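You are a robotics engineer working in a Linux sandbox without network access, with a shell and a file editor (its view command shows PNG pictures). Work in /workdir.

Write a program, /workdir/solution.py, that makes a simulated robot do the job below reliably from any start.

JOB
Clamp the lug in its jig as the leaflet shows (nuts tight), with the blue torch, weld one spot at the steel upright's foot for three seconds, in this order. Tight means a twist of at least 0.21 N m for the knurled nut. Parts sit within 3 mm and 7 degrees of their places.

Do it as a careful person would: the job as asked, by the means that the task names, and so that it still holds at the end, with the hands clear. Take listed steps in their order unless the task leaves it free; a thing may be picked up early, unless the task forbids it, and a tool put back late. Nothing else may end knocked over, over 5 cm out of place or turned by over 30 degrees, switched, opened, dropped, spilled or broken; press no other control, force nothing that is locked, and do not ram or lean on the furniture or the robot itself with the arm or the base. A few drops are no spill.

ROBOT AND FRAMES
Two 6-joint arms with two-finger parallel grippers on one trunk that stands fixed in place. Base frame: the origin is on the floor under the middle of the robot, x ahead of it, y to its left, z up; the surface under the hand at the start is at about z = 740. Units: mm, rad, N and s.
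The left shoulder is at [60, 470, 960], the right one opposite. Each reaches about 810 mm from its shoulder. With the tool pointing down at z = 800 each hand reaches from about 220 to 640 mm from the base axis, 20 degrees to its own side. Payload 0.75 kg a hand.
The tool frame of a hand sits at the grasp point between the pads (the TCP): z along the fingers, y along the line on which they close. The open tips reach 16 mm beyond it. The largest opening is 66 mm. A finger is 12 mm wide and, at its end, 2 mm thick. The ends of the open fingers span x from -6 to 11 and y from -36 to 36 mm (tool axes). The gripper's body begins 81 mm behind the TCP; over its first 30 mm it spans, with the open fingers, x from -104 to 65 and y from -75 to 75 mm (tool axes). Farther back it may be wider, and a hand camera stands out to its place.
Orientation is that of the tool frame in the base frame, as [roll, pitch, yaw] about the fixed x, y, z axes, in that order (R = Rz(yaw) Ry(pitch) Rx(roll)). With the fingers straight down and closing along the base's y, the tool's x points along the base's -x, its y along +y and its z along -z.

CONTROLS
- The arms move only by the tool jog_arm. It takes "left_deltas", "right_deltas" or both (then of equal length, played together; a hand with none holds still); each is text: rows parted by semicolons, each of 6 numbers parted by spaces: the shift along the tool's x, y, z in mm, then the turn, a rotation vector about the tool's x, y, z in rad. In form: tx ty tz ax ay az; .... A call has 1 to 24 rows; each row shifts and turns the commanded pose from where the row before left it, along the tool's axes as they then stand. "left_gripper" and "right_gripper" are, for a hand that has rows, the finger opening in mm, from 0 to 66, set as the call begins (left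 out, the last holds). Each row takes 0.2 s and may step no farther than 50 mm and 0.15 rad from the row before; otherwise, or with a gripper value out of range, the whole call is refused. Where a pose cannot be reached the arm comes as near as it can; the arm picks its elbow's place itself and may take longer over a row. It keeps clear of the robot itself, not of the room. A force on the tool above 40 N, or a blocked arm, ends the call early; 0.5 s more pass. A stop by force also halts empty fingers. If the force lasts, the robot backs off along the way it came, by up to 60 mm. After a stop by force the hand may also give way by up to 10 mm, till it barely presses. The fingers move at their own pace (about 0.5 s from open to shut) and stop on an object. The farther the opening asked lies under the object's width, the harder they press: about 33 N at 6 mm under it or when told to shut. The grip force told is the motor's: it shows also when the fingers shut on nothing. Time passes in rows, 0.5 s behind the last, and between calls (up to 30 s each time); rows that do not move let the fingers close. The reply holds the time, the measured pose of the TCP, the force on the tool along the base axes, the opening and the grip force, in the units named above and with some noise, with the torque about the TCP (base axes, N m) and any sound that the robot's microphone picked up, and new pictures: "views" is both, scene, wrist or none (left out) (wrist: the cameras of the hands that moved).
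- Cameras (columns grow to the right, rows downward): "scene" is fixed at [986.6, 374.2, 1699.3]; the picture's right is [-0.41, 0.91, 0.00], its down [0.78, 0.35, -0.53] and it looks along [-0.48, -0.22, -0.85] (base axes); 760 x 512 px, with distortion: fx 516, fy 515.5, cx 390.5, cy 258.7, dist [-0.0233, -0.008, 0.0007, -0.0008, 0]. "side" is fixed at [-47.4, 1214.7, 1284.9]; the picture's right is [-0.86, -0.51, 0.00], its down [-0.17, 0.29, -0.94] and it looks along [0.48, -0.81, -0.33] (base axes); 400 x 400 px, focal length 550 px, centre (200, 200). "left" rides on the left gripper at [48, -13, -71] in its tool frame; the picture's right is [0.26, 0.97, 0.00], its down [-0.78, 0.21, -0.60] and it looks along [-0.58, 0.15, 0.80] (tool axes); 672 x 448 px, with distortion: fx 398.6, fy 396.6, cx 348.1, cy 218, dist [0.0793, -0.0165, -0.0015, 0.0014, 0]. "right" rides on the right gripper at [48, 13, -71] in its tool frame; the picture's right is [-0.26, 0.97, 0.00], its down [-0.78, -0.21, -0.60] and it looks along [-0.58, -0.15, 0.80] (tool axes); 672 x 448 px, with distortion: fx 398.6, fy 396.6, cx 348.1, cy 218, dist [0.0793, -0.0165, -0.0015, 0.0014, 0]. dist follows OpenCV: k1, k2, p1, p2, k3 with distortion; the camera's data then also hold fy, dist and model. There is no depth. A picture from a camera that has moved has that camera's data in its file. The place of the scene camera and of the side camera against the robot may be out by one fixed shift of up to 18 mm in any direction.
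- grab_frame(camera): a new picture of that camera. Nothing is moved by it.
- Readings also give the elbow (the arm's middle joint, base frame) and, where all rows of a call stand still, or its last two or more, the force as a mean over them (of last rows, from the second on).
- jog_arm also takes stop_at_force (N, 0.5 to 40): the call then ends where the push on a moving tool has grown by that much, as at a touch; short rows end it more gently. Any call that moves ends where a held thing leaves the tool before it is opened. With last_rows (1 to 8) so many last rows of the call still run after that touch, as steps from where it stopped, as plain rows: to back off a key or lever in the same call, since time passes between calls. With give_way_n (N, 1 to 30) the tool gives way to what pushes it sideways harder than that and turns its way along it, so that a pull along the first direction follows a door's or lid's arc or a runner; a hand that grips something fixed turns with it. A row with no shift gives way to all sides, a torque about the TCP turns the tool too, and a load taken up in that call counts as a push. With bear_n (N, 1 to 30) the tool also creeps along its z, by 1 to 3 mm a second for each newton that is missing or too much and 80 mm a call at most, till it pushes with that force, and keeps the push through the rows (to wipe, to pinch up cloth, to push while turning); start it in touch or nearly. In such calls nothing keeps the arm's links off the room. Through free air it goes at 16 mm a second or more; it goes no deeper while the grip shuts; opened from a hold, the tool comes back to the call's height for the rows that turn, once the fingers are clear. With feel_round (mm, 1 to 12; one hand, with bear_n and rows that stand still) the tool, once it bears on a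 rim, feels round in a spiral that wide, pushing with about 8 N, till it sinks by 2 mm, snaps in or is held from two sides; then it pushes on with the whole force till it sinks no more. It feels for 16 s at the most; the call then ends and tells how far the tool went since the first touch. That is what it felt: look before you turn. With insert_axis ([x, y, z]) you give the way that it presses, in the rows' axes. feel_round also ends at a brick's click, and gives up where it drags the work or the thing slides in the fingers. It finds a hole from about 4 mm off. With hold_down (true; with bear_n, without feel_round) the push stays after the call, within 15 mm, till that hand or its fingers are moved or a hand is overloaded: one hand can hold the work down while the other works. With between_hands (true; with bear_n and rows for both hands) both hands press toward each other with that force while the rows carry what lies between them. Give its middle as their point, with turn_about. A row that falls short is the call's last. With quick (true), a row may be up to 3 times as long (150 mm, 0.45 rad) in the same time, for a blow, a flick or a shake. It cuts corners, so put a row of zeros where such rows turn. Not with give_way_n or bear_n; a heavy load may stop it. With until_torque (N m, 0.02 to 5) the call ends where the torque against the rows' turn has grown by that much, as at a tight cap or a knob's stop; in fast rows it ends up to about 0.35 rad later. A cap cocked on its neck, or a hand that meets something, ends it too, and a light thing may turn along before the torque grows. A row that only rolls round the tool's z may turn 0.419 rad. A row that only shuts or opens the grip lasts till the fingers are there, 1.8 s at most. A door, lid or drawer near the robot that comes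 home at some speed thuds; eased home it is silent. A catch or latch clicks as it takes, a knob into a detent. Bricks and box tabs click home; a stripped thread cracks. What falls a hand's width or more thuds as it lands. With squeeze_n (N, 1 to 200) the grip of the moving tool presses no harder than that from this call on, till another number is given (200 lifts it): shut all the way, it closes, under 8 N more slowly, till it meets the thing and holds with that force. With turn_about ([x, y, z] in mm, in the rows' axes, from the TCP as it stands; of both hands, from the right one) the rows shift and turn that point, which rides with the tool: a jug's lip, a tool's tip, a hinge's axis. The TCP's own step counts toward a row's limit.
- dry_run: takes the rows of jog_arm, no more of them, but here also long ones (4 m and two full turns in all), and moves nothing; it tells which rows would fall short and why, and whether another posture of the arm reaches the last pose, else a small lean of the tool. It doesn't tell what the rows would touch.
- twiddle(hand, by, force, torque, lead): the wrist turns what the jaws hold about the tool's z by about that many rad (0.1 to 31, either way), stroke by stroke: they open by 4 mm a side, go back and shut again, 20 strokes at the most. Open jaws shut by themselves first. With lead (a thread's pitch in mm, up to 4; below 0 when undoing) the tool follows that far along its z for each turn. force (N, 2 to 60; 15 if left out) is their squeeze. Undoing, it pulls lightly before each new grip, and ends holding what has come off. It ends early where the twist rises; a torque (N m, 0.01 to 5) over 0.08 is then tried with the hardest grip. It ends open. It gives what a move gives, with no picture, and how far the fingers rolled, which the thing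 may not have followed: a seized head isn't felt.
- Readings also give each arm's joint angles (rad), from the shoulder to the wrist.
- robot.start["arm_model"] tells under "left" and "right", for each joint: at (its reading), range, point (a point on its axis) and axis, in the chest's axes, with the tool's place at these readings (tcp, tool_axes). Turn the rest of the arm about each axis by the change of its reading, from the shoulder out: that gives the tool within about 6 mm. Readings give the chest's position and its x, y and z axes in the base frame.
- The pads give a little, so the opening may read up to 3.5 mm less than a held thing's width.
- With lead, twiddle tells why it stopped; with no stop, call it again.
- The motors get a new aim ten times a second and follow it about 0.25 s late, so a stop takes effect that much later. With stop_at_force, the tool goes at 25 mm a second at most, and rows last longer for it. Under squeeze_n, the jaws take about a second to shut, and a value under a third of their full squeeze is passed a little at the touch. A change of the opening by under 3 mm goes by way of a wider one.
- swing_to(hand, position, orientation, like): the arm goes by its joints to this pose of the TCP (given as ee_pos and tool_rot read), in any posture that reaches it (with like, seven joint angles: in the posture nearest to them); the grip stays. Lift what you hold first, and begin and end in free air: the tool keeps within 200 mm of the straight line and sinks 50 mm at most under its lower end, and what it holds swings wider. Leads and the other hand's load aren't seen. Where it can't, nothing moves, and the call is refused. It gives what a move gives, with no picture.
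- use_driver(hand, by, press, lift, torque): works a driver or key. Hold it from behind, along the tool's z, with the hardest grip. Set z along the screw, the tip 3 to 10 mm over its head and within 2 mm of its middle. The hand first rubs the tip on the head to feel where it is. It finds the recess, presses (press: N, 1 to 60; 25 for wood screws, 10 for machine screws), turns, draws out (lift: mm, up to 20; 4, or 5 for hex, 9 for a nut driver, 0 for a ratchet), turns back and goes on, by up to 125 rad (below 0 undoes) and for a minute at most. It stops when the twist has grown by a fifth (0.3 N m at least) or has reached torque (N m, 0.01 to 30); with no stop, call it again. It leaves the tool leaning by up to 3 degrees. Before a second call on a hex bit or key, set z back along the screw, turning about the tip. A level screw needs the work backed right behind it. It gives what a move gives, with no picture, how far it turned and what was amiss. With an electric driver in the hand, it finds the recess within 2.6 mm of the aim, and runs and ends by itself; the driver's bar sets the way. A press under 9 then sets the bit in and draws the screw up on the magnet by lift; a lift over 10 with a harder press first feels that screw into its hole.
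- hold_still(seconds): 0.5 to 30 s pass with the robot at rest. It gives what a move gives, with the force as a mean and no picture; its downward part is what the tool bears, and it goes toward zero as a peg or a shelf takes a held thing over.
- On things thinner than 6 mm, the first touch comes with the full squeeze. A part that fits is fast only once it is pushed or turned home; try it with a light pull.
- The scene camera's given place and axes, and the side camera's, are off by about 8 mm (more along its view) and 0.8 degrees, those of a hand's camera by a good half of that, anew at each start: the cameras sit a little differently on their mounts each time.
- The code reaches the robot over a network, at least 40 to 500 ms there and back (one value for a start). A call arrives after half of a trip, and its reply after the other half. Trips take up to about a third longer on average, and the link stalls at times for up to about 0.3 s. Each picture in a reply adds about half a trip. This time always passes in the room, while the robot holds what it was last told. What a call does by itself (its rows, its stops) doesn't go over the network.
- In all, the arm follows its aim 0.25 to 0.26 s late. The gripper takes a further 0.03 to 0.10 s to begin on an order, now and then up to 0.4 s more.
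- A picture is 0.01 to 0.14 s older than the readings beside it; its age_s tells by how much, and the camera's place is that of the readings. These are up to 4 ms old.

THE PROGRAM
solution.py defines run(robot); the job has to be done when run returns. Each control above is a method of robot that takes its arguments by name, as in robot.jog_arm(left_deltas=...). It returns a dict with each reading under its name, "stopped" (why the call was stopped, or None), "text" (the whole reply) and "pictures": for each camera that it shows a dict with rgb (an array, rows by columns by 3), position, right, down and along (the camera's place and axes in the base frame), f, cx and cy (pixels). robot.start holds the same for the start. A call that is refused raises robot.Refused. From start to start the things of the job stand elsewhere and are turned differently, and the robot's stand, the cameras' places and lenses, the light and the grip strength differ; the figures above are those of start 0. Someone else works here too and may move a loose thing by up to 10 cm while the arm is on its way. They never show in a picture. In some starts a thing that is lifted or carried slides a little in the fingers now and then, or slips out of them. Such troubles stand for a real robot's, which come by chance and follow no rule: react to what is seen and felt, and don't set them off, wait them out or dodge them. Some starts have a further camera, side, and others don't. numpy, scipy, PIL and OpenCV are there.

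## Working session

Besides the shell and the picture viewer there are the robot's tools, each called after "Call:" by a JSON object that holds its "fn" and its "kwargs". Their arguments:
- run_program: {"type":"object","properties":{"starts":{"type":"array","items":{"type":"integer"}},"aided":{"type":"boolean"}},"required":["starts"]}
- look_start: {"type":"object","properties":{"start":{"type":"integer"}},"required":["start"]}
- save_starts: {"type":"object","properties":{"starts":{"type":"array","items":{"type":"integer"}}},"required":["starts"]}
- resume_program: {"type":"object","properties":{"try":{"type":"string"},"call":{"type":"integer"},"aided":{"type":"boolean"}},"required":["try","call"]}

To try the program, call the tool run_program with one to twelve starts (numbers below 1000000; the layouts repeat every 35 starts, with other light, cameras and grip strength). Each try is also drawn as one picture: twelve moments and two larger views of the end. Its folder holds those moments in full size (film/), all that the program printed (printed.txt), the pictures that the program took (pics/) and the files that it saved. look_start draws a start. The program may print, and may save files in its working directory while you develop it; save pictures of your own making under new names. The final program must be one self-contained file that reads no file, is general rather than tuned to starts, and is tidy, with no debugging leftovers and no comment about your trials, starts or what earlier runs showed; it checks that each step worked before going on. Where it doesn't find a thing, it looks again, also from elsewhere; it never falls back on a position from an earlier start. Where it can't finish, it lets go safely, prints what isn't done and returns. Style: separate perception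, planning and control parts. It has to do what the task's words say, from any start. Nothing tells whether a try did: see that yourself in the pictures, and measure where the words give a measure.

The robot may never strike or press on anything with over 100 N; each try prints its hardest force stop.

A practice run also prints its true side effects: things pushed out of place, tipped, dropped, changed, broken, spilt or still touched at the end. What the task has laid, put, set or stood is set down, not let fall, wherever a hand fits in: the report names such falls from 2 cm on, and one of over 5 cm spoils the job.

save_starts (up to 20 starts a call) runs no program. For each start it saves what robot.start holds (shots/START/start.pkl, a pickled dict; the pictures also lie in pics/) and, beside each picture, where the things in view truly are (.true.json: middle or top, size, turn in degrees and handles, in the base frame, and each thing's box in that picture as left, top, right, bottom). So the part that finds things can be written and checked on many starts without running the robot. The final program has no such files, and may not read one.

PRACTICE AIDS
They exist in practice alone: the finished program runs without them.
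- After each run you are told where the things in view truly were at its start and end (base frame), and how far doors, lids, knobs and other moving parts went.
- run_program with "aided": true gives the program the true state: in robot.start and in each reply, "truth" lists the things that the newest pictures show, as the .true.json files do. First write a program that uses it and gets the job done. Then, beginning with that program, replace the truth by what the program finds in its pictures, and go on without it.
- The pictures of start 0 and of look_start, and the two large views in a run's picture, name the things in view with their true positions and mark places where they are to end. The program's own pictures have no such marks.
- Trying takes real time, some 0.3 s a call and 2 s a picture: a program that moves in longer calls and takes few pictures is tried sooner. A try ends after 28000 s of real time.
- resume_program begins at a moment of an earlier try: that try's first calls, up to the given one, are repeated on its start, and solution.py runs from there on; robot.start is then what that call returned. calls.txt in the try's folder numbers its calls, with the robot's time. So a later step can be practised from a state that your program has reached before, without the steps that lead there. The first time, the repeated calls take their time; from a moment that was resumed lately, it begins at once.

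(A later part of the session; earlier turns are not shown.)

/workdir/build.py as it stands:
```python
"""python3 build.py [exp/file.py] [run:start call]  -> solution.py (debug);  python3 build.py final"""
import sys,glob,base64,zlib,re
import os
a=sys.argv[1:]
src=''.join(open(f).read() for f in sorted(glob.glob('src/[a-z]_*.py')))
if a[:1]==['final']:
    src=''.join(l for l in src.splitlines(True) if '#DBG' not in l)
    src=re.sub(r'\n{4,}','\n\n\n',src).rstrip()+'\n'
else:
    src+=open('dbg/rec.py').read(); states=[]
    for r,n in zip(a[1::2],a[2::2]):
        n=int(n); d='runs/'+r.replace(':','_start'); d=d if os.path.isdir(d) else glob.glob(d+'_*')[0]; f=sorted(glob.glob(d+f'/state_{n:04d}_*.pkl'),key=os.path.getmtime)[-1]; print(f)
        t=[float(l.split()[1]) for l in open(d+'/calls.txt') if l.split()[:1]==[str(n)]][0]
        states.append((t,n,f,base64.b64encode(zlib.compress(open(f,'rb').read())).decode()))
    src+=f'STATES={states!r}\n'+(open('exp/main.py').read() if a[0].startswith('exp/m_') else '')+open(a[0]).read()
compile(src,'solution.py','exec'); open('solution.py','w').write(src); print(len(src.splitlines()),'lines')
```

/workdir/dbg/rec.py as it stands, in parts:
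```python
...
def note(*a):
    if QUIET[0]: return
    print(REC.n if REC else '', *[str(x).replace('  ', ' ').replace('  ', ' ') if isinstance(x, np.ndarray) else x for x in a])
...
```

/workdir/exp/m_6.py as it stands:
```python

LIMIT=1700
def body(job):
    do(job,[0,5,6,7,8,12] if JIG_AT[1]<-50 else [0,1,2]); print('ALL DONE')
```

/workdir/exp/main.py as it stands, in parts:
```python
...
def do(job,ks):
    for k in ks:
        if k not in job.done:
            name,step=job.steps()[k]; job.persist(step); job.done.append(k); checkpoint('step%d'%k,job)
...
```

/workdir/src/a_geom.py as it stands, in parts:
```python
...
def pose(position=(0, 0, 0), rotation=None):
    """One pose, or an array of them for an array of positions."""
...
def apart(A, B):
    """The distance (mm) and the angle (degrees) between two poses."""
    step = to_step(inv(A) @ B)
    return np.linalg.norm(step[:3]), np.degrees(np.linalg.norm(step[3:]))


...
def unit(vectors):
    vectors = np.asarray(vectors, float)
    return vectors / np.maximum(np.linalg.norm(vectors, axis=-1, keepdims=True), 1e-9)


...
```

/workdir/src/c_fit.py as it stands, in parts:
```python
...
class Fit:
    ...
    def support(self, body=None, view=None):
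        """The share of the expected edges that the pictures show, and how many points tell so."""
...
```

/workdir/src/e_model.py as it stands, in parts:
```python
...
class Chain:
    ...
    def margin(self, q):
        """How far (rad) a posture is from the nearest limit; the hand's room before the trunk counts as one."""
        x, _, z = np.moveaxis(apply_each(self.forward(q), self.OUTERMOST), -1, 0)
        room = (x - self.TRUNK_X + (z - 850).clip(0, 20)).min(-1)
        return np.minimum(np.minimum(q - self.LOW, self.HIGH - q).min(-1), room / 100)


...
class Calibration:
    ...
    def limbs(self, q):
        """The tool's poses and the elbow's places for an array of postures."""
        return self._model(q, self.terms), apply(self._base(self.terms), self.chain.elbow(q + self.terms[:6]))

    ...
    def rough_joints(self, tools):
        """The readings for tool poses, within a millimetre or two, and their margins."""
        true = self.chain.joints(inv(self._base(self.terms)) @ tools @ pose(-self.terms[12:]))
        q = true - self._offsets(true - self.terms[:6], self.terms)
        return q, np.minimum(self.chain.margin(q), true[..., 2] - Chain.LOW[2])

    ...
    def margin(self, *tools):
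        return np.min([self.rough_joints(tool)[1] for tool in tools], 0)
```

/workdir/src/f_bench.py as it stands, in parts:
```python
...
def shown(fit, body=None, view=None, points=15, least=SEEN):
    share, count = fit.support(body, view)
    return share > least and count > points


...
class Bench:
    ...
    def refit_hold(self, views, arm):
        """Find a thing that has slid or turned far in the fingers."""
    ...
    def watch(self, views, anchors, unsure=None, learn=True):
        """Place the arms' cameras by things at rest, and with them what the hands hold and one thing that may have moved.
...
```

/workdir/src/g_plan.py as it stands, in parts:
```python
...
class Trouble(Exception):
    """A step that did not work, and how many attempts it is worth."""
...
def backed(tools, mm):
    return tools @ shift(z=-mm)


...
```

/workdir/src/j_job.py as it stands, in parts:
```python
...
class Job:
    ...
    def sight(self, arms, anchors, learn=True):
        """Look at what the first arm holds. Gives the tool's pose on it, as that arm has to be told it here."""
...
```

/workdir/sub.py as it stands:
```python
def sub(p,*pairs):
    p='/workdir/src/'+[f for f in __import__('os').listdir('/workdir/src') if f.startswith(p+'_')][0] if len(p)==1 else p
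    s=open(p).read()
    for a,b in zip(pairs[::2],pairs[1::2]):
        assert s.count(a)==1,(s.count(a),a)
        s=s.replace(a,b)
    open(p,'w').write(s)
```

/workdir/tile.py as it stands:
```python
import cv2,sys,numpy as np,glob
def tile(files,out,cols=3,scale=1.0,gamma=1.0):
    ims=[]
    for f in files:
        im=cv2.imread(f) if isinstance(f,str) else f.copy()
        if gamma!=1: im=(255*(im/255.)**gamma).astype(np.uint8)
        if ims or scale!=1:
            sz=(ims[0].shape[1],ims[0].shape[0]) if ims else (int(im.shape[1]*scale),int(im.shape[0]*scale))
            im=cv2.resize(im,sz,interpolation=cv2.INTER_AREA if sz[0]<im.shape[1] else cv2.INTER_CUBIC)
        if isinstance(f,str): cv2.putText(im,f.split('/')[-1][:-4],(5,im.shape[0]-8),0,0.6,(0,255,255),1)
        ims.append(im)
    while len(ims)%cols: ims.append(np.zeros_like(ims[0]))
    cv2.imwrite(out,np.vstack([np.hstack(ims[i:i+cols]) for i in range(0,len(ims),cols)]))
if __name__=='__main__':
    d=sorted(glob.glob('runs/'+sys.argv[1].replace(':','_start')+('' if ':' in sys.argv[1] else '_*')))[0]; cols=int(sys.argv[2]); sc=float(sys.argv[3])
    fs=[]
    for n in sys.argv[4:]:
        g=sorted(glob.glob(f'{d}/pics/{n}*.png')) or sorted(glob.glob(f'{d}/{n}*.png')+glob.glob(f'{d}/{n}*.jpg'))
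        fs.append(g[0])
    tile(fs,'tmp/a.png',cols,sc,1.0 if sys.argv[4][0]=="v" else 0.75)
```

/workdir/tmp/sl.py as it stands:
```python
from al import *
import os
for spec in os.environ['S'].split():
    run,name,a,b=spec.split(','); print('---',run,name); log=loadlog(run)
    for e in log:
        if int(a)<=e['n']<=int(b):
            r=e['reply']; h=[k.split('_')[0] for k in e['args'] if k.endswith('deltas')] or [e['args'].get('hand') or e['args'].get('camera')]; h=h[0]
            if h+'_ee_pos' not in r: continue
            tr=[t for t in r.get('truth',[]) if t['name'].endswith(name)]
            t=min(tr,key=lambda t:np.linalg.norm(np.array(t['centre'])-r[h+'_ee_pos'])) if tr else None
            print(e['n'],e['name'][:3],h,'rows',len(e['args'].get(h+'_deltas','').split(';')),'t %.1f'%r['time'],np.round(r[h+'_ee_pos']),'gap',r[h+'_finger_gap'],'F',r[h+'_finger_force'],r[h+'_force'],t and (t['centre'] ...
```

```bash
cd /workdir; python3 tile.py 042:1279 2 1 v0363a_watch v0363b_watch v0345a_watch v0345b_watch 2>&1 | tail -3; ls -la tmp/a.png
```

```text
-rw-r--r-- 1 agent agent 1590201 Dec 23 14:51 tmp/a.png
```

View /workdir/tmp/a.png

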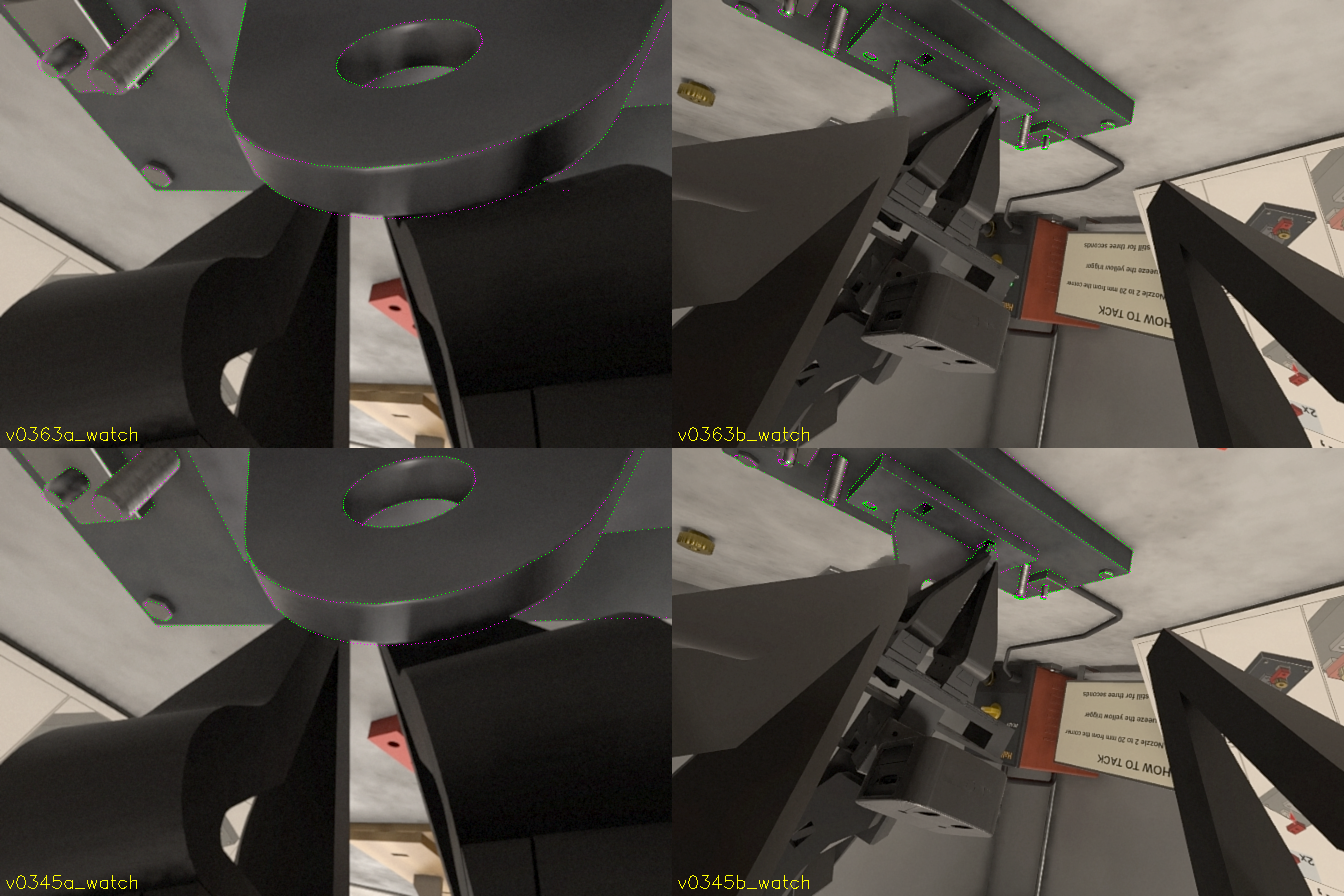

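```bash
cd /workdir; W=190 ./pr 042:1244 175 300 | head -40; S="042:1244,upright,198,207" python3 - < tmp/sl.py
```

```text
177 watch left moved [-0.14 0.34 0.55 0.56 -0.06 -0.08] [0.79 54, 0.86 174, 0.90 120] F [1.8 -0.6 0.7]
177 upright [-95.73 113.25 32.85 0.21 0.4 -111.03] slip [-0.06 0.16 0.37 0.17 0.4 -0.36] TRUE [-96. 113. 63.] -111.0 0
179 watch left moved [-0.15 0.3 0.66 0.6 -0.06 -0.06] [0.79 56, 0.85 175, 0.88 119] F [-7.2 6.1 -1.]
179 upright [-93.45 111.1 21.83 0.4 0.41 -111.17] slip [-0.09 0.1 0.4 0.03 0.05 -0.05] TRUE [-93. 111. 52.] -111.0 1
181 watch left moved [-0.15 0.1 0.92 0.69 -0.05 0.07] [0.77 66, 0.83 184, 0.87 118] F [1.1 0.8 0.2]
181 upright [-94.75 109.1 14.51 0.58 0.23 -111.29] slip [0.01 0. 0.01 0.01 0.01 0.] TRUE [-95. 109. 44.] -111.0 1
181 SINK [0.9 -1.83 7.11 0.44 -0.3 0.06] pressed 0.0 0 q1 1.063
183 watch left moved [0.04 1.05 -0.2 0.09 0.02 0.1] [0.98 9, 0.78 126, 0.76 116] F [1.9 -0.6 0.]
183 upright [-97.65 112.91 7.65 0.19 0.62 -111.3] slip [0.01 -0. -0. 0.02 -0. -0.01] TRUE [-98. 112. 38.] -111.0 1
183 SINK [-1.99 1.98 0.25 0.53 0.16 0.06] pressed 0.0 0 q1 1.066
187 locate upright [-97.38 113.59 5.68 -0.24 -0.15 -111.29] moved [-1.73 2.66 -1.72 -0.22 0.1 0.07] 0.71 176 0.71 176 TRUE [-97. 114. 36.] -111.0 0
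187 MOVE upright right final 2.4 pinch 0 askew 0 head 69 lean 35 camz 0.6 -> head -0 lean 35 camz 0.6
190 locate upright [-97.68 113.68 6.44 0. 0. -111.32] moved [-0.29 0.09 0.76 0.22 -0.1 -0.03] 0.64 120 0.64 120 TRUE [-97. 114. 36.] -111.0 0
192 locate upright [-97.32 113.65 6.39 0.12 -0.37 -111.09] moved [0.35 -0.03 -0.05 -0.2 -0.26 0.22] 0.69 156 0.69 156 TRUE [-97. 114. 36.] -111.0 0
202 gripped 5.7 [1.12 1.5 -0.91 -0.08 -0.31 -0.31]
== checkpoint taken call 203 t=470
205 STOP right stopped in row 5 (right hand): the held thing left the tool; the commanded pose is now the measured one []
206 TROUBLE the upright slipped out of the fingers
== checkpoint trouble call 206 t=478
211 PATCHES [-67.08 89.54 78.45] [(1.2, -97.0, 114.0), (2.3, 15.0, 486.0), (0.9, -7.0, 433.0)] TRUE [-246. 49. -713.] 172.0 111
218 choose upright [-40.86 72.19 29.53 -9.07 -99.6 17.55] [0.20 159, 0.50 105, 0.36 97] [-8.5 -2.1 -1.4 -3. -2. -2.6 -4.5 -4.7 -3.6 -4.4 -5.3] TRUE [-246. 49. -713.] 172.0 111
225 choose upright [25.23 481.05 39.99 76.01 51.41 -16.85] [0.65 174, 0.14 130, 0.18 179] [-6.6 -1.3 -3.6 -2.1 -2.3 -3.5 -4.3 -2.9 -1.5 -3. -4.5] TRUE [-246. 49. -713.] 172.0 111
233 choose upright [-15.84 450.37 -5.07 51.22 53.18 -50.51] [0.29 109, 0.22 103, 0.42 123] [-5.6 -1.6 -2.7 -2.5 -3.1 -3.5 -3.1 -3.1 -3. -2.2 -4.1] TRUE [-246. 49. -713.] 172.0 111
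235 choose upright [-18.26 299.89 4.47 -17.07 45.45 -150.2] [0.75 89] [1.9 1.8 1.3 3.3 2.4 3.1 -0.6 1.8 0.4 1.] TRUE [-246. 49. -713.] 172.0 111
243 choose upright [-43.02 287.7 51.54 -15.47 111.36 22.22] [0.15 261, 0.18 211, 0.61 205] [-8. -2.7 -5.6 -5.9 -6.8 -6.1 -5.8 -3.6 -4.4 -3.1 -5.2] TRUE [-246. 49. -713.] 172.0 111
245 choose upright [-197. 58.15 -2.05 32.98 30.05 84.77] [0.67 113] [2.4 2.6 2.4 2.9 2.9 2.4 1.8 -0.2 1.8 1.9] TRUE [-246. 49. -713.] 172.0 111
254 choose upright [-202.58 100.72 40.57 84.56 80.76 -56.3] [0.31 208, 0.50 190, 0.34 206] [-2.9 -0.5 -5. -2.8 -4.5 -2.5 -3. -4.4 -1.1 -1.5 -1.2] TRUE [-246. 49. -713.] 172.0 111
258 choose upright [229.81 161.05 11.85 5.24 -83.7 -89.23] [0.92 89] [4.9 4.5 3.2 4.5 0.7 4.5 3. 2.1 3. 1.] TRUE [-246. 49. -713.] 172.0 111
265 choose upright [254.74 172.41 -22.85 11.38 -50.86 110.52] [0.88 166, 0.82 164, 0.81 161] [-8.2 9.4 9.7 9.3 6.1 8.6 9.4 8.2 7. 5.3 7.5] TRUE [-246. 49. -713.] 172.0 111
267 choose upright [-195.03 -35.52 30.09 59.43 -38.41 70.97] [0.81 68] [3.4 1. -1.7 1.2 2.7 1.6 1.7 1.1 0.9 0.8] TRUE [-246. 49. -713.] 172.0 111
277 choose upright [-201.61 -73.1 10.81 -1.07 5.22 90.25] [0.75 181, 0.20 148, 0.28 156] [-4.6 -0.7 0.3 -0. -0.9 -0.4 0.6 0.7 0.6 -1.5 0.] TRUE [-246. 49. -713.] 172.0 111
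281 choose upright [-179.46 67.41 35.29 95.16 -69.85 22.06] [0.74 84] [3.1 2.4 3.1 2.3 1.5 1.7 2. 2. 2.2 1.9] TRUE [-246. 49. -713.] 172.0 111
290 choose upright [-199.13 12.38 32.81 -68.61 -60.55 -67.31] [0.19 230, 0.18 206, 0.80 200] [-5.2 -0.5 -1.9 -1.7 -1.4 -1.5 -1.7 -0.8 -2.6 -2. -2.1] TRUE [-246. 49. -713.] 172.0 111
293 choose upright [199.82 121.76 36.66 -95.55 19.81 30.01] [0.87 77] [0.1 2.7 2.4 3. 2.1 2.6 0.8 4.1 2.3 2.6] TRUE [-246. 49. -713.] 172.0 111
300 choose upright [225.18 152.63 32.05 -26.16 -91.15 -81.53] [0.85 192, 0.85 193, 0.85 207] [-9. 8.1 10.7 8.3 8. 11. 8.2 9.3 5. 5.8 7.2] TRUE [-246. 49. -713.] 172.0 111
== checkpoint recovered call 300 t=820
300 TROUBLE no hand can bring the upright to its seat
== checkpoint trouble call 300 t=821
== checkpoint recovered call 307 t=832
--- 042:1244 upright
198 jog right rows 3 t 358.3 [451.  18. 811.] gap 19.9 F 0.0 [-5.0, -4.9, 2.5] ([448.0, 34.0, 776.0], -111.0, 0) 
199 jog right rows 3 t 359.5 [449.  16. 809.] gap 19.9 F 0.1 [5.7, 6.6, -2.4] ([448.0, 34.0, 776.0], -111.0, 0) 
200 jog right rows 5 t 361.0 [452.  18. 813.] gap 19.9 F 0.1 [-0.3, -1.1, -3.0] ([448.0, 34.0, 776.0], -111.0, 0) 
201 jog right rows 4 t 362.4 [450.  16. 810.] gap 19.9 F 0.1 [5.6, 7.9, -3.5] ([448.0, 34.0, 776.0], -111.0, 0) 
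202 jog right rows 2 t 363.6 [450.  15. 810.] gap 5.7 F 33.2 [3.4, 2.4, 0.1] ([446.0, 34.0, 776.0], -111.0, 1) 
203 jog right rows 10 t 366.1 [451.  16. 832.] gap 5.5 F 32.6 [1.1, 1.4, -5.6] ([446.0, 32.0, 785.0], -111.0, 1) 
204 jog right rows 24 t 371.6 [486. -35. 884.] gap 5.5 F 33.3 [-6.1, -5.9, -1.5] ([512.0, -8.0, 853.0], 10.0, 53) 
205 jog right rows 24 t 373.0 [491. -40. 884.] gap 0.0 F 25.5 [-0.8, -0.2, 0.2] ([194.0, -9.0, 469.0], -11.0, 60) stopped in row 5 (ri
206 swi right rows 1 t 373.7 [491. -40. 884.] gap 0.0 F 25.8 [-2.9, -2.7, -1.4] ([301.0, -31.0, 27.0], 173.0, 113) 
207 swi left rows 1 t 374.5 [310. 469. 975.] gap 65.9 F 0.0 [-4.5, 0.7, -2.0] ([299.0, -31.0, 27.0], 172.0, 111) 
```

```bash
cd /workdir; W=150 ./pr 042:1349 255 292 | grep -v "watch right" | head -40; W=150 ./pr 042:1384 255 275 | head
```

```text
257 locate gusset [-137.83 84.79 6.03 0. -0.23 -57.2] moved [1.61 -2.65 -1.37 -0.1 -0.19 0.] 0.75 118 0.75 118 TRUE [-137. 85. 22.] -57.0 0
257 MOVE gusset right final 8.1 pinch 2 askew 0 head 32 lean 10 camz -0.2 -> head 32 lean 19 camz -0.2
261 locate gusset [-136.38 84.8 7.55 0.07 -0.06 -56.52] moved [1.46 0.01 1.53 0.13 0.11 0.69] 0.79 26 0.79 26 TRUE [-137. 85. 22.] -57.0 0
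263 locate gusset [-135.91 84.75 6.37 0.26 -0.22 -56.88] moved [0.47 -0.06 -1.19 0.09 -0.23 -0.37] 0.71 107 0.71 107 TRUE [-137. 85. 22.] -57.0 0
271 gripped 4.8 [-0.15 -0.1 -0.71 0. 0.3 0.1]
== checkpoint taken call 272 t=675
278 watch left moved [-2.47 2.95 1.64 -0.17 0.21 0.35] [0.81 183, 0.80 460, 0.67 20] F [-4.9 4.5 0.2]
278 gusset [19.16 20.94 59.23 0.01 -16.35 0.77] slip [-0.38 -0.01 -1.09 0.48 -0.78 -0.34] TRUE [15. 21. 73.] 1.0 16
281 watch left moved [-1.17 1.11 1.44 -0.22 -0.01 0.18] [0.81 182, 0.79 430, 0.58 10] F [-4.9 4.5 0.2]
281 gusset [20.68 18.99 49.72 0.24 -16.23 0.61] slip [-0.26 -0.01 -0.16 0.05 -0.55 -0.11] TRUE [17. 19. 63.] 0.0 16
284 watch left moved [-0.5 0.57 1.23 -0.19 -0.05 0.09] [0.80 185, 0.77 412, 0.56 17] F [-4.9 4.5 0.2]
284 gusset [21.05 11.87 38.83 -2.14 -15.76 -0.15] slip [0.61 0.05 0.82 -0.11 1.83 0.09] TRUE [17. 13. 53.] 0.0 16
284 SINK [-1.87 -0.43 11.13 -2.09 0.74 -0.45] pressed 0.0 0 q1 1.323
287 watch left moved [-0.42 0.38 1.34 -0.24 -0.1 0.08] [0.80 187, 0.76 420, 0.46 15] F [-4.9 4.5 0.2]
287 gusset [20.77 10.88 39.42 -2.09 -15.58 -0.57] slip [-0.03 -0.01 -0.09 -0.02 -0.1 -0.01] TRUE [17. 12. 53.] -1.0 15
287 SINK [-2.15 -1.42 11.72 -1.98 0.92 -0.86] pressed 0.0 1 q1 1.322
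290 watch left moved [-0.27 0.14 1.58 -0.25 -0.11 0.08] [0.81 181, 0.77 401, 0.59 13] F [-4.9 4.5 0.2]
290 gusset [22.61 11.8 35.03 -1.97 -16.02 -0.73] slip [0.01 0. -0. -0. -0.02 -0.] TRUE [19. 13. 49.] -1.0 16
290 choose gusset [17.94 -0.54 31.79 -64.97 -8.29 -17.01] [0.78 2, 0.77 9] [0.5 -0.7 -2.9 -0.4 -2.5 -0.1 -2.6 1.3 -1.8 1.3 0.3] TRUE [19. 13. 49.] -1.
290 watch left moved [-0.27 0.14 1.58 -0.25 -0.11 0.08] [0.81 181, 0.77 401, 0.59 13] F [-4.9 4.5 0.2]
290 gusset [22.61 11.8 35.03 -1.97 -16.02 -0.73] slip [0.01 0. -0.01 -0. -0.02 -0.] TRUE [19. 13. 49.] -1.0 16
290 TROUBLE the gusset does not show in the fingers
== checkpoint trouble call 290 t=718
257 locate gusset [-134.61 83.9 7.79 0.13 -0.03 -71.99] moved [-0.8 -0.94 1.24 0.23 0.19 -1.2] 0.74 35 0.74 35 TRUE [-134. 84. 22.] -71.0 0
259 locate gusset [-134.22 83.3 6.85 0.21 -0.16 -70.42] moved [0.39 -0.6 -0.94 -0.01 -0.14 1.57] 0.78 120 0.78 120 TRUE [-134. 84. 22.] -71.0 0
270 gripped 4.8 [1.36 -0.74 1.39 0.43 0.17 -0.21]
== checkpoint taken call 271 t=673
272 TROUBLE a pose is out of the right arms reach
== checkpoint trouble call 272 t=677
```

```bash
cd /workdir; cp -r src src_bak_042; cat > tmp/x.py <<'EOF'
from sub import sub
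sub('f', '''def evidence(fit):''', '''def belied(fit, body, least):
    """Whether a body fails to show although it should be in sight."""
    share, count = fit.support(body)
    return share <= least and count > 20


def evidence(fit):''')
sub('j', '''        if not shown(self.bench.watch(views, anchors, learn=learn), thing, least=0.52):
            self.bench.refit_hold(views, arm)
            if not shown(self.bench.watch(views, anchors, learn=False), thing, least=0.4):''',
'''        if belied(self.bench.watch(views, anchors, learn=learn), thing, 0.52):
            self.bench.refit_hold(views, arm)
            if belied(self.bench.watch(views, anchors, learn=False), thing, 0.4):''')
sub('g', '''def within_reach(arm, tool):
    """The posture for a tool pose, drawn in toward the shoulder where the elbow would be nearly straight."""
    tools, elbow = arm.calibration.limbs(arm.calibration.rough_joints(tool)[0])
    inward = unit((elbow - backed(tools, arm.chain.links[2])[:3, 3]) * [1, 1, 0])
    postures = arm.calibration.rough_joints(np.array([pose(inward * mm) @ tool for mm in range(0, 200, 5)]))[0]
''', '''def drawn_in(arm, tool, distances):
    """A tool pose, drawn in toward the shoulder by each of some distances."""
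    reached, elbow = arm.calibration.limbs(arm.calibration.rough_joints(tool)[0])
    inward = unit((elbow - backed(reached, arm.chain.links[2])[:3, 3]) * [1, 1, 0])
    return np.array([pose(inward * mm) @ tool for mm in distances])


def within_reach(arm, tool):
    """The posture for a tool pose, drawn in where the elbow would be nearly straight."""
    postures = arm.calibration.rough_joints(drawn_in(arm, tool, range(0, 200, 5)))[0]
''')
sub('h', '''        """Go along straight lines through tool poses, `pace` mm a row."""
        postures, last = [], self.tool
        for tool in tools:
            if self.calibration.margin(tool) < -0.12:
                raise Trouble(f"a pose is out of the {self.hand} arm's reach")
''', '''        """Go along straight lines through tool poses, `pace` mm a row. At full stretch, a few mm short will do."""
        postures, last = [], self.tool
        for aim in tools:
            tool = next((tool for tool in drawn_in(self, aim, range(9)) if self.calibration.margin(tool) > -0.1), None)
            if tool is None:
                raise Trouble(f"a pose is out of the {self.hand} arm's reach")
            if apart(tool, aim)[0] > 0.5: note("DRAWN IN", apart(tool, aim)[0])  #DBG
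''')
EOF
python3 - < tmp/x.py; cat src/a_geom.py src/d_hand.py; python3 build.py exp/m_6.py
```

```text
"""Clamps the lug in its jig and tacks the upright's foot.

The world's origin lies on the table under the middle of the jig, with x along the jig and away from the robot.
"""
import contextlib
import functools
import itertools
from dataclasses import dataclass

import cv2
import numpy as np
from scipy.linalg import block_diag, cho_factor, cho_solve
from scipy.spatial import ConvexHull
from scipy.spatial.transform import Rotation

CHANCE = np.random.default_rng(0)


# ======================================================================================
# Geometry: poses are 4 x 4 matrices, lengths are in mm
# ======================================================================================

def pose(position=(0, 0, 0), rotation=None):
    """One pose, or an array of them for an array of positions."""
    T = np.zeros(np.shape(position)[:-1] + (4, 4)) + np.eye(4)
    T[..., :3, 3] = position
    if rotation is not None:
        T[..., :3, :3] = rotation
    return T


def shift(x=0.0, y=0.0, z=0.0):
    return pose((x, y, z))


def turns(axis, angles):
    """Rotation matrices about the x (0), y (1) or z (2) axis, for one angle in rad or an array of them."""
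    i, j = (axis + 1) % 3, (axis + 2) % 3
    R = np.zeros(np.shape(angles) + (3, 3))
    R[..., axis, axis] = 1
    R[..., i, i] = R[..., j, j] = np.cos(angles)
    R[..., j, i] = np.sin(angles)
    R[..., i, j] = -R[..., j, i]
    return R


def turn(axis, degrees):
    return pose(np.zeros(np.shape(degrees) + (3,)), turns(axis, np.radians(degrees)))


rx, ry, rz = (functools.partial(turn, axis) for axis in range(3))


def inv(T):
    return pose(-T[:3, :3].T @ T[:3, 3], T[:3, :3].T)


def apply(T, points):
    return np.asarray(points, float) @ T[:3, :3].T + T[:3, 3]


def apply_each(poses, points):
    return points @ np.swapaxes(poses[..., :3, :3], -1, -2) + poses[..., None, :3, 3]


def to_step(T):
    """A pose as six numbers: its shift and its rotation vector."""
    return np.r_[T[:3, 3], Rotation.from_matrix(T[:3, :3]).as_rotvec()]


def from_step(step):
    step = np.asarray(step, float)
    return pose(step[..., :3], Rotation.from_rotvec(step[..., 3:]).as_matrix())


def apart(A, B):
    """The distance (mm) and the angle (degrees) between two poses."""
    step = to_step(inv(A) @ B)
    return np.linalg.norm(step[:3]), np.degrees(np.linalg.norm(step[3:]))


def bearing(vector):
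    return np.degrees(np.arctan2(vector[1], vector[0]))


def wrap(degrees):
    return (degrees + 180.0) % 360.0 - 180.0


def unit(vectors):
    vectors = np.asarray(vectors, float)
    return vectors / np.maximum(np.linalg.norm(vectors, axis=-1, keepdims=True), 1e-9)


def spread(mm, degrees):
    """Six standard deviations of a pose; each argument is one number or three."""
    return np.r_[np.ones(3) * mm, np.radians(np.ones(3) * degrees)]


def rectangle(x, y, length, width):
    return np.array([[-1, -1], [1, -1], [1, 1], [-1, 1]]) * [length / 2, width / 2] + [x, y]


def circle(x, y, diameter, sides=24, phase=0.0):
    a = np.radians(phase) + np.arange(sides) * 2 * np.pi / sides
    return np.c_[np.cos(a), np.sin(a)] * diameter / 2 + [x, y]


class Prism:
    """An anticlockwise outline with holes, drawn out from z0 to z1 in the frame `place`."""

    CELL = 0.25

    def __init__(self, outline, z0, z1, holes=(), place=np.eye(4), top=1.0, foot=1.0, sides=1.0):
        self.rings = [np.asarray(outline, float)] + [np.asarray(h, float)[::-1] for h in holes]
        self.place, self.hull = place, ConvexHull(self.rings[0]).equations
        self.trust = (top, foot, sides)
        self.low = np.r_[self.rings[0].min(0), z0]
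        self.high = np.r_[self.rings[0].max(0), z1]
        size = np.ceil((self.high - self.low)[1::-1] / self.CELL).astype(int) + 1
        filled = np.zeros(size, np.uint8)
        cv2.fillPoly(filled, [np.round((r - self.low[:2]) / self.CELL).astype(np.int32) for r in self.rings], 1)
        self.filled = cv2.erode(filled, np.ones((3, 3), np.uint8), borderValue=0) > 0

    def edges(self):
        """Rows of: start, end, the two faces' normals, whether it is only a contour, and its weight."""
        rows, up = [], np.array([0.0, 0.0, 1.0])
        top, foot, sides = self.trust
        for ring in self.rings:
            corners = np.c_[ring, np.zeros(len(ring))]
            normals = np.cross(unit(np.roll(corners, -1, 0) - corners), up)
            for a, b, n, before in zip(corners, np.roll(corners, -1, 0), normals, np.roll(normals, 1, 0)):
                low, high = up * self.low[2], up * self.high[2]
                rows.append(np.r_[a + high, b + high, n, up, 0, top])
                rows.append(np.r_[a + low, b + low, n, -up, 0, foot])
                rows.append(np.r_[a + low, a + high, n, before, n @ before > 0.95, sides])
        rows = np.array([row for row in rows if row[13] > 0]).reshape(-1, 14)
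        for k in range(0, 12, 3):
            rows[:, k:k + 3] = rows[:, k:k + 3] @ self.place[:3, :3].T + self.place[:3, 3] * (k < 6)
        return rows

    def holds(self, points):
        """Which points (in the prism's own frame) lie in its material."""
        inside = np.all((points > self.low + 0.1) & (points < self.high - 0.1), axis=-1)
        cells = np.round((points[inside][:, :2] - self.low[:2]) / self.CELL).astype(int)
        inside[inside] = self.filled[cells[:, 1], cells[:, 0]]
        return inside

    def distance(self, points):
        """About how far points (in the prism's own frame) lie outside the prism's hull."""
        aside = (points[:, :2] @ self.hull[:, :2].T + self.hull[:, 2]).max(1)
        beyond = np.maximum(self.low[2] - points[:, 2], points[:, 2] - self.high[2])
        return np.hypot(aside.clip(0), beyond.clip(0)) + np.maximum(aside, beyond).clip(None, 0)

    def hides(self, eye, points):
        """Which points the prism hides from the eye."""
        back = inv(self.place)
        eye, points = apply(back, eye), apply(back, points)
        ways = eye - points + 1e-9
        a, b = (self.low - points) / ways, (self.high - points) / ways
        first, last = np.minimum(a, b).max(1).clip(0), np.maximum(a, b).min(1).clip(None, 1)
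        hidden = last > first + 1e-4
        if hidden.any():
            t = first[hidden, None] + (last - first)[hidden, None] * np.linspace(0.03, 0.97, 14)
            hidden[hidden] = self.holds(points[hidden, None] + t[..., None] * ways[hidden, None]).any(1)
        return hidden


class Shape:
    """A rigid thing made of prisms, and of lines that show from every side."""

    def __init__(self, *prisms, lines=()):
        self.prisms = prisms
        self.edges = np.vstack([p.edges() for p in prisms] + [np.r_[a, b, 0, 0, 1, 0, 0, -1, 0, 1] for a, b in lines])
        self.corners = np.unique(self.edges[:, :6].reshape(-1, 3), axis=0)
        self.corners = self.corners[ConvexHull(self.corners).vertices]
        self.size = np.linalg.norm(self.corners, axis=1).max()
        self.middle = (self.corners.min(0) + self.corners.max(0)) / 2
        self.radius = np.linalg.norm(self.corners - self.middle, axis=1).max()

    def resting(self, attitude):
        """The pose with this attitude in which the shape touches the table, with its middle over the origin."""
        return shift(*-apply(attitude, self.middle)[:2], -apply(attitude, self.corners)[:, 2].min()) @ attitude


# ======================================================================================
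# Perception: the hands in the pictures
# ======================================================================================

PAD = np.array([3.0, 0.0, 14.0])  # where the fingertips pinch, in the tool frame
# Corners of the finger on the tool's +y side, with the gripper shut (tool frame).
FINGER = dict(tip=(8.0, 0.1, 16.8), tip_back=(-1.7, -0.1, 16.3), tip_out=(7.8, 1.8, 17.0), root=(18.3, 6.4, -37.7),
              root_out=(18.1, 23.6, -33.3), root_back=(-22.1, 5.5, -40.7), window=(1.8, 1.9, -0.8),
              window_front=(10.0, 6.4, -43.5), window_back=(-12.3, 5.7, -40.7))
FINGER_LINES = [("tip", "tip_back"), ("tip_back", "root_back"), ("tip", "tip_out"), ("tip_out", "root_out"),
                ("tip", "root"), ("window", "window_front"), ("window", "window_back")]
FINGER_HULLS = [ConvexHull(points).equations for points in (
    [*FINGER.values(), (-1.7, 1.8, 16.3), (-30, 7.5, -63), (-30, 30, -63), (10, 8, -63), (10, 30, -63)],
    [(x, y, z) for x, z in circle(15.5, -49.0, 19.6, 12) for y in (7.3, 28.0)] + [(18, 6.4, -37), (18, 25, -37)])]
HAND_PROFILE = [(40, -66), (58, -66), (65, -81), (55, -100), (45, -120), (35, -140), (35, -170), (35, -200), (-35, -200),
                (-55, -179), (-75, -158), (-95, -137), (-114, -116), (-105, -96), (-85, -92), (-65, -88), (-45, -84)]
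HAND_BODY = np.array([(x, y, z) for y in (0, 22) for x, z in HAND_PROFILE] + [(22, 52, -81), (-35, 52, -81)], float)
RAIL_END = [(x, 75, z) for x in (19, 0, -19) for z in (-75, -98)]
HAND_HULLS = FINGER_HULLS + [ConvexHull(HAND_BODY - [0, 15, 0]).equations]


def finger_outline(gap):
    def corner(name, side):
        return (np.array(FINGER[name]) + [0, gap / 2, 0]) * [1, side, 1]
    return Shape(lines=[(corner(a, side), corner(b, side)) for a, b in FINGER_LINES for side in (-1, 1)])


def hand_blocks(eye, rays, tool, gap, hulls):
    """How many times its length each ray goes from the eye before it meets a hand."""
    rays = (rays @ tool[:3, :3]).astype(np.float32)
    depths = np.full(len(rays), View.FAR, np.float32)
    for planes, side in itertools.product(hulls, (-1, 1)):
        origin = apply(inv(tool), eye) * [1, side, 1] - [0, gap / 2, 0]
        enters, leaves = np.zeros(len(rays), np.float32), np.full(len(rays), View.FAR, np.float32)
        for plane in planes:
            rate = rays @ np.float32(plane[:3] * [1, side, 1]) + 1e-9
            depth = -np.float32(plane[:3] @ origin + plane[3]) / rate
            np.maximum(enters, depth, out=enters, where=rate < 0)
            np.minimum(leaves, depth, out=leaves, where=rate > 0)
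        np.minimum(depths, enters, out=depths, where=enters < leaves)
    return depths


def mask_hand(view, tool, gap, hulls):
    """Note in a view where a hand blocks the sight."""
    rows, columns = view.sight.shape
    u, v = np.meshgrid(np.arange(0.5, columns, 2), np.arange(0.5, rows, 2))
    depths = hand_blocks(view.camera[:3, 3], view.rays(np.c_[u.ravel(), v.ravel()]), tool, gap, hulls)
    depths = cv2.resize(depths.reshape(u.shape), (columns, rows), interpolation=cv2.INTER_NEAREST)
    view.sight = np.minimum(view.sight, cv2.erode(depths, np.ones((7, 7), np.uint8)))


def camera_pose(picture):
    u, _, v = np.linalg.svd(np.array([picture["right"], picture["down"], picture["along"]], float).T)
    return pose(picture["position"], u @ v)


def true_mount(picture, tool, gap):
    """Where the camera is in the tool frame, from a picture of the open fingers and the tool's pose as it was read."""
    view, fingers, options = View(picture, None), Body(finger_outline(gap), Frame(np.eye(4))), []
    for guess in itertools.product((-5, 5), (-5, 5), (-18, -9, 0, 9, 18)):
        mount = view.frame = Frame(inv(tool) @ camera_pose(picture) @ pose(guess), spread([9, 9, 15], 0.4))
        search([view], [fingers], mount, step_grid([7, 7, 6, 0, 0, 0], [0.7, 0.7, 1.5, 1, 1, 1]), 3)
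        support = Fit([view], [fingers], (12, 8, 6, 4, 3, 3)).support()[0]
        options.append((mount.local, support))
    return max(options, key=lambda option: option[1])[0]

2479 lines
```

```bash
cd /workdir; sed -i 's/if self.calibration.margin(tool) > -0.1), None)/if self.calibration.margin(tool) > -0.12), None)/' src/h_arm.py; grep -n "wrap(" src/*.py dbg/*.py | head; python3 build.py exp/m_6.py
```

```text
src/a_geom.py:86:def wrap(degrees):
2479 lines
```

Call:
{"fn": "run_program", "kwargs": {"starts": [1279,1349,1384,1244,1174], "aided": true}}

```text
start 1279: the program ran to its end; ended at 828 s after 512 calls; force stops 0; side effects: none; picture: runs/043_start1279/film.png
truly, at the start (base frame, mm): slotted plate middle [495.0, 312.0, 764.0], turned -68.0 degrees; steel upright middle [561.0, 403.0, 785.0], turned 22.0 degrees; gusset middle [584.0, 347.0, 771.0], turned -68.0 degrees; strap clamp middle [435.0, 100.0, 746.0], turned 56.0 degrees; gusset middle [606.0, 292.0, 771.0], turned -68.0 degrees; strap clamp middle [571.0, 105.0, 746.0], turned -60.0 degrees; knurled nut middle [416.0, -406.0, 749.0], turned 135.0 degrees; knurled nut middle [506.0, -590.0, 749.0], turned -157.0 degrees; blue torch middle [565.0, -360.0, 796.0], turned -90.0 degrees; blue torch trigger middle [565.0, -360.0, 835.0], slid to -0.0 (shut 0.0, open 5.0); slotted board middle [542.0, 331.0, 750.0], turned -68.0 degrees
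truly, at the end (base frame, mm): slotted plate middle [545.0, -80.0, 764.0], turned 0.0 degrees; steel upright middle [544.0, -86.0, 796.0], turned 0.0 degrees; gusset middle [570.0, -67.0, 782.0], turned 0.0 degrees; strap clamp middle [495.0, 124.0, 746.0], turned 54.0 degrees; gusset middle [519.0, -67.0, 782.0], turned 1.0 degrees; strap clamp middle [571.0, 105.0, 746.0], turned -60.0 degrees; knurled nut middle [416.0, -406.0, 749.0], turned 135.0 degrees; knurled nut middle [506.0, -590.0, 749.0], turned -157.0 degrees; blue torch middle [565.0, -363.0, 796.0], turned -91.0 degrees; blue torch trigger middle [565.0, -363.0, 835.0], slid to -0.0 (shut 0.0, open 5.0); slotted board middle [541.0, 332.0, 750.0], turned -68.0 degrees; leaflet middle [886.0, 87.0, 873.0], turned -72.0 degrees; blue torch hose middle [715.0, -513.0, 756.0]
truly, parts that move: blue torch trigger slides from 0 (shut) to 5 (open) mm: -0 at the start, -0 to 5.1 on the way, -0 at the end; tack welder switch turns from 0 (shut) to 90 (open) degrees: 90 at the start, 90 to 90 on the way, 90 at the end
 pressed 0.2 0 q1 0.922
510 locate torch [ 22.92 -282.29 75.86 0.15 -0.38 89.44] moved [ 0.58 -2.22 -0.79 0.16 -0.13 -0.49] 0.86 228 0.86 228 TRUE [  20. -283.   56.] -91.0 0
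512 watch right moved [-1.4 0.87 0.48 -0.49 -0.02 -0.27] ['0.70 309', '0.77 445'] F [0.8 0.8 2.5]
512 BEAD 29.334746996561684 5.7511334 -8
== checkpoint step12 call 512 t=1145
ALL DONE
calls 512 pics 200 wait 994 total 1146

start 1349: the program ran to its end; ended at 835 s after 486 calls; force stops 0; side effects: none; picture: runs/043_start1349/film.png
truly, at the start (base frame, mm): slotted plate middle [495.0, 312.0, 764.0], turned -68.0 degrees; steel upright middle [561.0, 403.0, 785.0], turned 22.0 degrees; gusset middle [584.0, 347.0, 771.0], turned -68.0 degrees; strap clamp middle [435.0, 100.0, 746.0], turned 56.0 degrees; gusset middle [606.0, 292.0, 771.0], turned -68.0 degrees; strap clamp middle [571.0, 105.0, 746.0], turned -60.0 degrees; knurled nut middle [416.0, -406.0, 749.0], turned 135.0 degrees; knurled nut middle [506.0, -590.0, 749.0], turned -157.0 degrees; blue torch middle [565.0, -360.0, 796.0], turned -90.0 degrees; blue torch trigger middle [565.0, -360.0, 835.0], slid to -0.0 (shut 0.0, open 5.0)
truly, at the end (base frame, mm): slotted plate middle [545.0, -79.0, 764.0], turned 0.0 degrees; steel upright middle [545.0, -86.0, 796.0], turned 0.0 degrees; gusset middle [569.0, -67.0, 782.0], turned 0.0 degrees; strap clamp middle [435.0, 100.0, 746.0], turned 56.0 degrees; gusset middle [519.0, -66.0, 782.0], turned 0.0 degrees; strap clamp middle [571.0, 105.0, 746.0], turned -60.0 degrees; knurled nut middle [416.0, -406.0, 749.0], turned 135.0 degrees; knurled nut middle [506.0, -590.0, 749.0], turned -157.0 degrees; blue torch middle [564.0, -364.0, 796.0], turned -90.0 degrees; blue torch trigger middle [564.0, -363.0, 835.0], slid to -0.0 (shut 0.0, open 5.0); slotted board middle [541.0, 331.0, 750.0], turned -68.0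 degrees; blue torch hose middle [716.0, -513.0, 756.0]; leaflet middle [886.0, 87.0, 873.0], turned -72.0 degrees
truly, parts that move: blue torch trigger slides from 0 (shut) to 5 (open) mm: -0 at the start, -0 to 5.1 on the way, -0 at the end; tack welder switch turns from 0 (shut) to 90 (open) degrees: 90 at the start, 90 to 90 on the way, 90 at the end
] pressed 0.0 1 q1 0.925
484 locate torch [ 20.51 -282.48 76.67 0.05 -0.62 89.82] moved [-0.39 -2.92 -0.53 0.33 -0.04 -0.1 ] 0.86 241 0.86 241 TRUE [  19. -284.   56.] -90.0 0
486 watch right moved [-1.27 -0.15 -0.67 -0.44 0.26 0.02] ['0.72 278', '0.79 420'] F [2.1 0.3 1.5]
486 BEAD 36.144378344217934 5.143916 0
== checkpoint step12 call 486 t=1122
ALL DONE
calls 486 pics 177 wait 981 total 1122

start 1384: the program ran to its end; ended at 1081 s after 572 calls; force stops 0; side effects: none; picture: runs/043_start1384/film.png
truly, at the start (base frame, mm): slotted plate middle [495.0, 312.0, 764.0], turned -68.0 degrees; steel upright middle [562.0, 403.0, 785.0], turned 22.0 degrees; gusset middle [584.0, 347.0, 771.0], turned -68.0 degrees; strap clamp middle [435.0, 100.0, 746.0], turned 56.0 degrees; gusset middle [607.0, 291.0, 771.0], turned -68.0 degrees; strap clamp middle [571.0, 105.0, 746.0], turned -60.0 degrees; knurled nut middle [416.0, -406.0, 749.0], turned 135.0 degrees; knurled nut middle [506.0, -590.0, 749.0], turned -157.0 degrees; blue torch middle [565.0, -361.0, 796.0], turned -90.0 degrees; blue torch trigger middle [565.0, -360.0, 835.0], slid to -0.0 (shut 0.0, open 5.0); slotted board middle [542.0, 330.0, 750.0], turned -68.0 degrees
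truly, at the end (base frame, mm): slotted plate middle [545.0, -80.0, 764.0], turned 0.0 degrees; steel upright middle [545.0, -86.0, 796.0], turned -180.0 degrees; gusset middle [569.0, -67.0, 782.0], turned 0.0 degrees; strap clamp middle [424.0, 111.0, 746.0], turned 62.0 degrees; gusset middle [520.0, -66.0, 782.0], turned 0.0 degrees; strap clamp middle [571.0, 105.0, 746.0], turned -60.0 degrees; knurled nut middle [416.0, -406.0, 749.0], turned 135.0 degrees; knurled nut middle [506.0, -590.0, 749.0], turned -157.0 degrees; blue torch middle [565.0, -363.0, 796.0], turned -90.0 degrees; blue torch trigger middle [565.0, -362.0, 835.0], slid to -0.0 (shut 0.0, open 5.0); slotted board middle [541.0, 330.0, 750.0], turned -68.0 degrees; blue torch hose middle [720.0, -509.0, 756.0]; leaflet middle [886.0, 87.0, 873.0], turned -72.0 degrees
truly, parts that move: blue torch trigger slides from 0 (shut) to 5 (open) mm: -0 at the start, -0 to 5.1 on the way, -0 at the end; tack welder switch turns from 0 (shut) to 90 (open) degrees: 90 at the start, 90 to 90 on the way, 90 at the end
] pressed 0.0 0 q1 0.923
570 locate torch [ 19.22 -282.07 76.16 0.3 -0.18 89.97] moved [-1.11 -2.41 -1.94 -0.1 0.25 0.02] 0.86 290 0.86 290 TRUE [  20. -283.   56.] -90.0 0
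572 watch right moved [-0.25 0.53 0.2 -0.28 0.06 -0.03] ['0.76 313', '0.82 452'] F [ 0.7 -0.1 2. ]
572 BEAD 26.369297345479325 4.9896135 -7
== checkpoint step12 call 572 t=1371
ALL DONE
calls 572 pics 212 wait 1180 total 1371

start 1244: the program ran to its end; ended at 1446 s after 719 calls; force stops 1, the hardest at 40 N; side effects: none; picture: runs/043_start1244/film.png
truly, at the start (base frame, mm): slotted plate middle [495.0, 312.0, 764.0], turned -68.0 degrees; steel upright middle [562.0, 403.0, 785.0], turned 22.0 degrees; gusset middle [584.0, 347.0, 771.0], turned -68.0 degrees; strap clamp middle [435.0, 100.0, 746.0], turned 56.0 degrees; gusset middle [607.0, 291.0, 771.0], turned -68.0 degrees; strap clamp middle [571.0, 105.0, 746.0], turned -60.0 degrees; knurled nut middle [416.0, -406.0, 749.0], turned 135.0 degrees; knurled nut middle [506.0, -590.0, 749.0], turned -157.0 degrees; blue torch middle [565.0, -361.0, 796.0], turned -90.0 degrees; blue torch trigger middle [565.0, -360.0, 835.0], slid to -0.0 (shut 0.0, open 5.0); slotted board middle [542.0, 330.0, 750.0], turned -68.0 degrees
truly, at the end (base frame, mm): slotted plate middle [545.0, -80.0, 764.0], turned 0.0 degrees; steel upright middle [544.0, -87.0, 796.0], turned 0.0 degrees; gusset middle [392.0, -70.0, 743.0], turned -18.0 degrees; strap clamp middle [435.0, 100.0, 746.0], turned 56.0 degrees; gusset middle [569.0, -67.0, 782.0], turned 0.0 degrees; strap clamp middle [571.0, 105.0, 746.0], turned -60.0 degrees; knurled nut middle [416.0, -406.0, 749.0], turned 135.0 degrees; knurled nut middle [506.0, -590.0, 749.0], turned -157.0 degrees; blue torch middle [565.0, -361.0, 796.0], turned -90.0 degrees; blue torch trigger middle [565.0, -360.0, 835.0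], slid to -0.0 (shut 0.0, open 5.0); slotted board middle [542.0, 330.0, 750.0], turned -69.0 degrees
truly, parts that move: blue torch trigger slides from 0 (shut) to 5 (open) mm: -0 at the start, -0 to -0 on the way, -0 at the end; tack welder switch turns from 0 (shut) to 90 (open) degrees: 90 at the start, 90 to 90 on the way, 90 at the end
robot.grab_frame(camera=self.hand)["pictures"][self.hand], Frame(self.tool), self.mount)
                ~~~~~~~~~~~~~~~~~~~~~^^^^^^^^^^^^^^^^^^
  File "solution.py", line 2389, in f
    if time.time() - s.t0 > LIMIT: raise RuntimeError('real time limit')
                                   ^^^^^^^^^^^^^^^^^^^^^^^^^^^^^^^^^^^^^
RuntimeError: real time limit
calls 719 pics 228 wait 1320 total 1703

start 1174: the program ran to its end; ended at 892 s after 482 calls; force stops 0; side effects: none; picture: runs/043_start1174/film.png
truly, at the start (base frame, mm): slotted plate middle [495.0, 312.0, 764.0], turned -68.0 degrees; steel upright middle [562.0, 403.0, 785.0], turned 22.0 degrees; gusset middle [584.0, 347.0, 771.0], turned -68.0 degrees; strap clamp middle [435.0, 100.0, 746.0], turned 56.0 degrees; gusset middle [607.0, 291.0, 771.0], turned -68.0 degrees; strap clamp middle [571.0, 105.0, 746.0], turned -60.0 degrees; knurled nut middle [416.0, -406.0, 749.0], turned 135.0 degrees; knurled nut middle [506.0, -590.0, 749.0], turned -157.0 degrees; blue torch middle [565.0, -361.0, 796.0], turned -90.0 degrees; slotted board middle [542.0, 330.0, 750.0], turned -68.0 degrees; blue torch trigger middle [565.0, -360.0, 835.0], slid to -0.0 (shut 0.0, open 5.0)
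truly, at the end (base frame, mm): slotted plate middle [544.0, -80.0, 764.0], turned 0.0 degrees; steel upright middle [544.0, -86.0, 796.0], turned 0.0 degrees; gusset middle [519.0, -67.0, 782.0], turned 0.0 degrees; strap clamp middle [435.0, 100.0, 746.0], turned 56.0 degrees; gusset middle [570.0, -67.0, 782.0], turned 0.0 degrees; strap clamp middle [571.0, 105.0, 746.0], turned -60.0 degrees; knurled nut middle [416.0, -406.0, 749.0], turned 135.0 degrees; knurled nut middle [506.0, -590.0, 749.0], turned -157.0 degrees; blue torch middle [565.0, -364.0, 796.0], turned -90.0 degrees; blue torch trigger middle [565.0, -363.0, 835.0], slid to -0.0 (shut 0.0, open 5.0); slotted board middle [541.0, 331.0, 750.0], turned -68.0 degrees; leaflet middle [886.0, 87.0, 873.0], turned -72.0 degrees; blue torch hose middle [722.0, -508.0, 756.0]
truly, parts that move: blue torch trigger slides from 0 (shut) to 5 (open) mm: -0 at the start, -0 to 5.1 on the way, -0 at the end; tack welder switch turns from 0 (shut) to 90 (open) degrees: 90 at the start, 90 to 90 on the way, 90 at the end
8] pressed 0.0 0 q1 0.942
480 locate torch [ 20.4 -282.23 76.18 0.3 -0.23 89.61] moved [-0.55 -2.66 -0.87 0.13 0.08 -0.32] 0.84 286 0.84 286 TRUE [  20. -284.   56.] -90.0 0
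482 watch right moved [-0.09 0.85 -0.08 -0.44 0.11 -0.31] ['0.71 314', '0.78 459'] F [2.2 0.9 2.5]
482 BEAD 30.056776682535805 5.4634666 2
== checkpoint step12 call 482 t=1170
ALL DONE
calls 482 pics 179 wait 1026 total 1170
```

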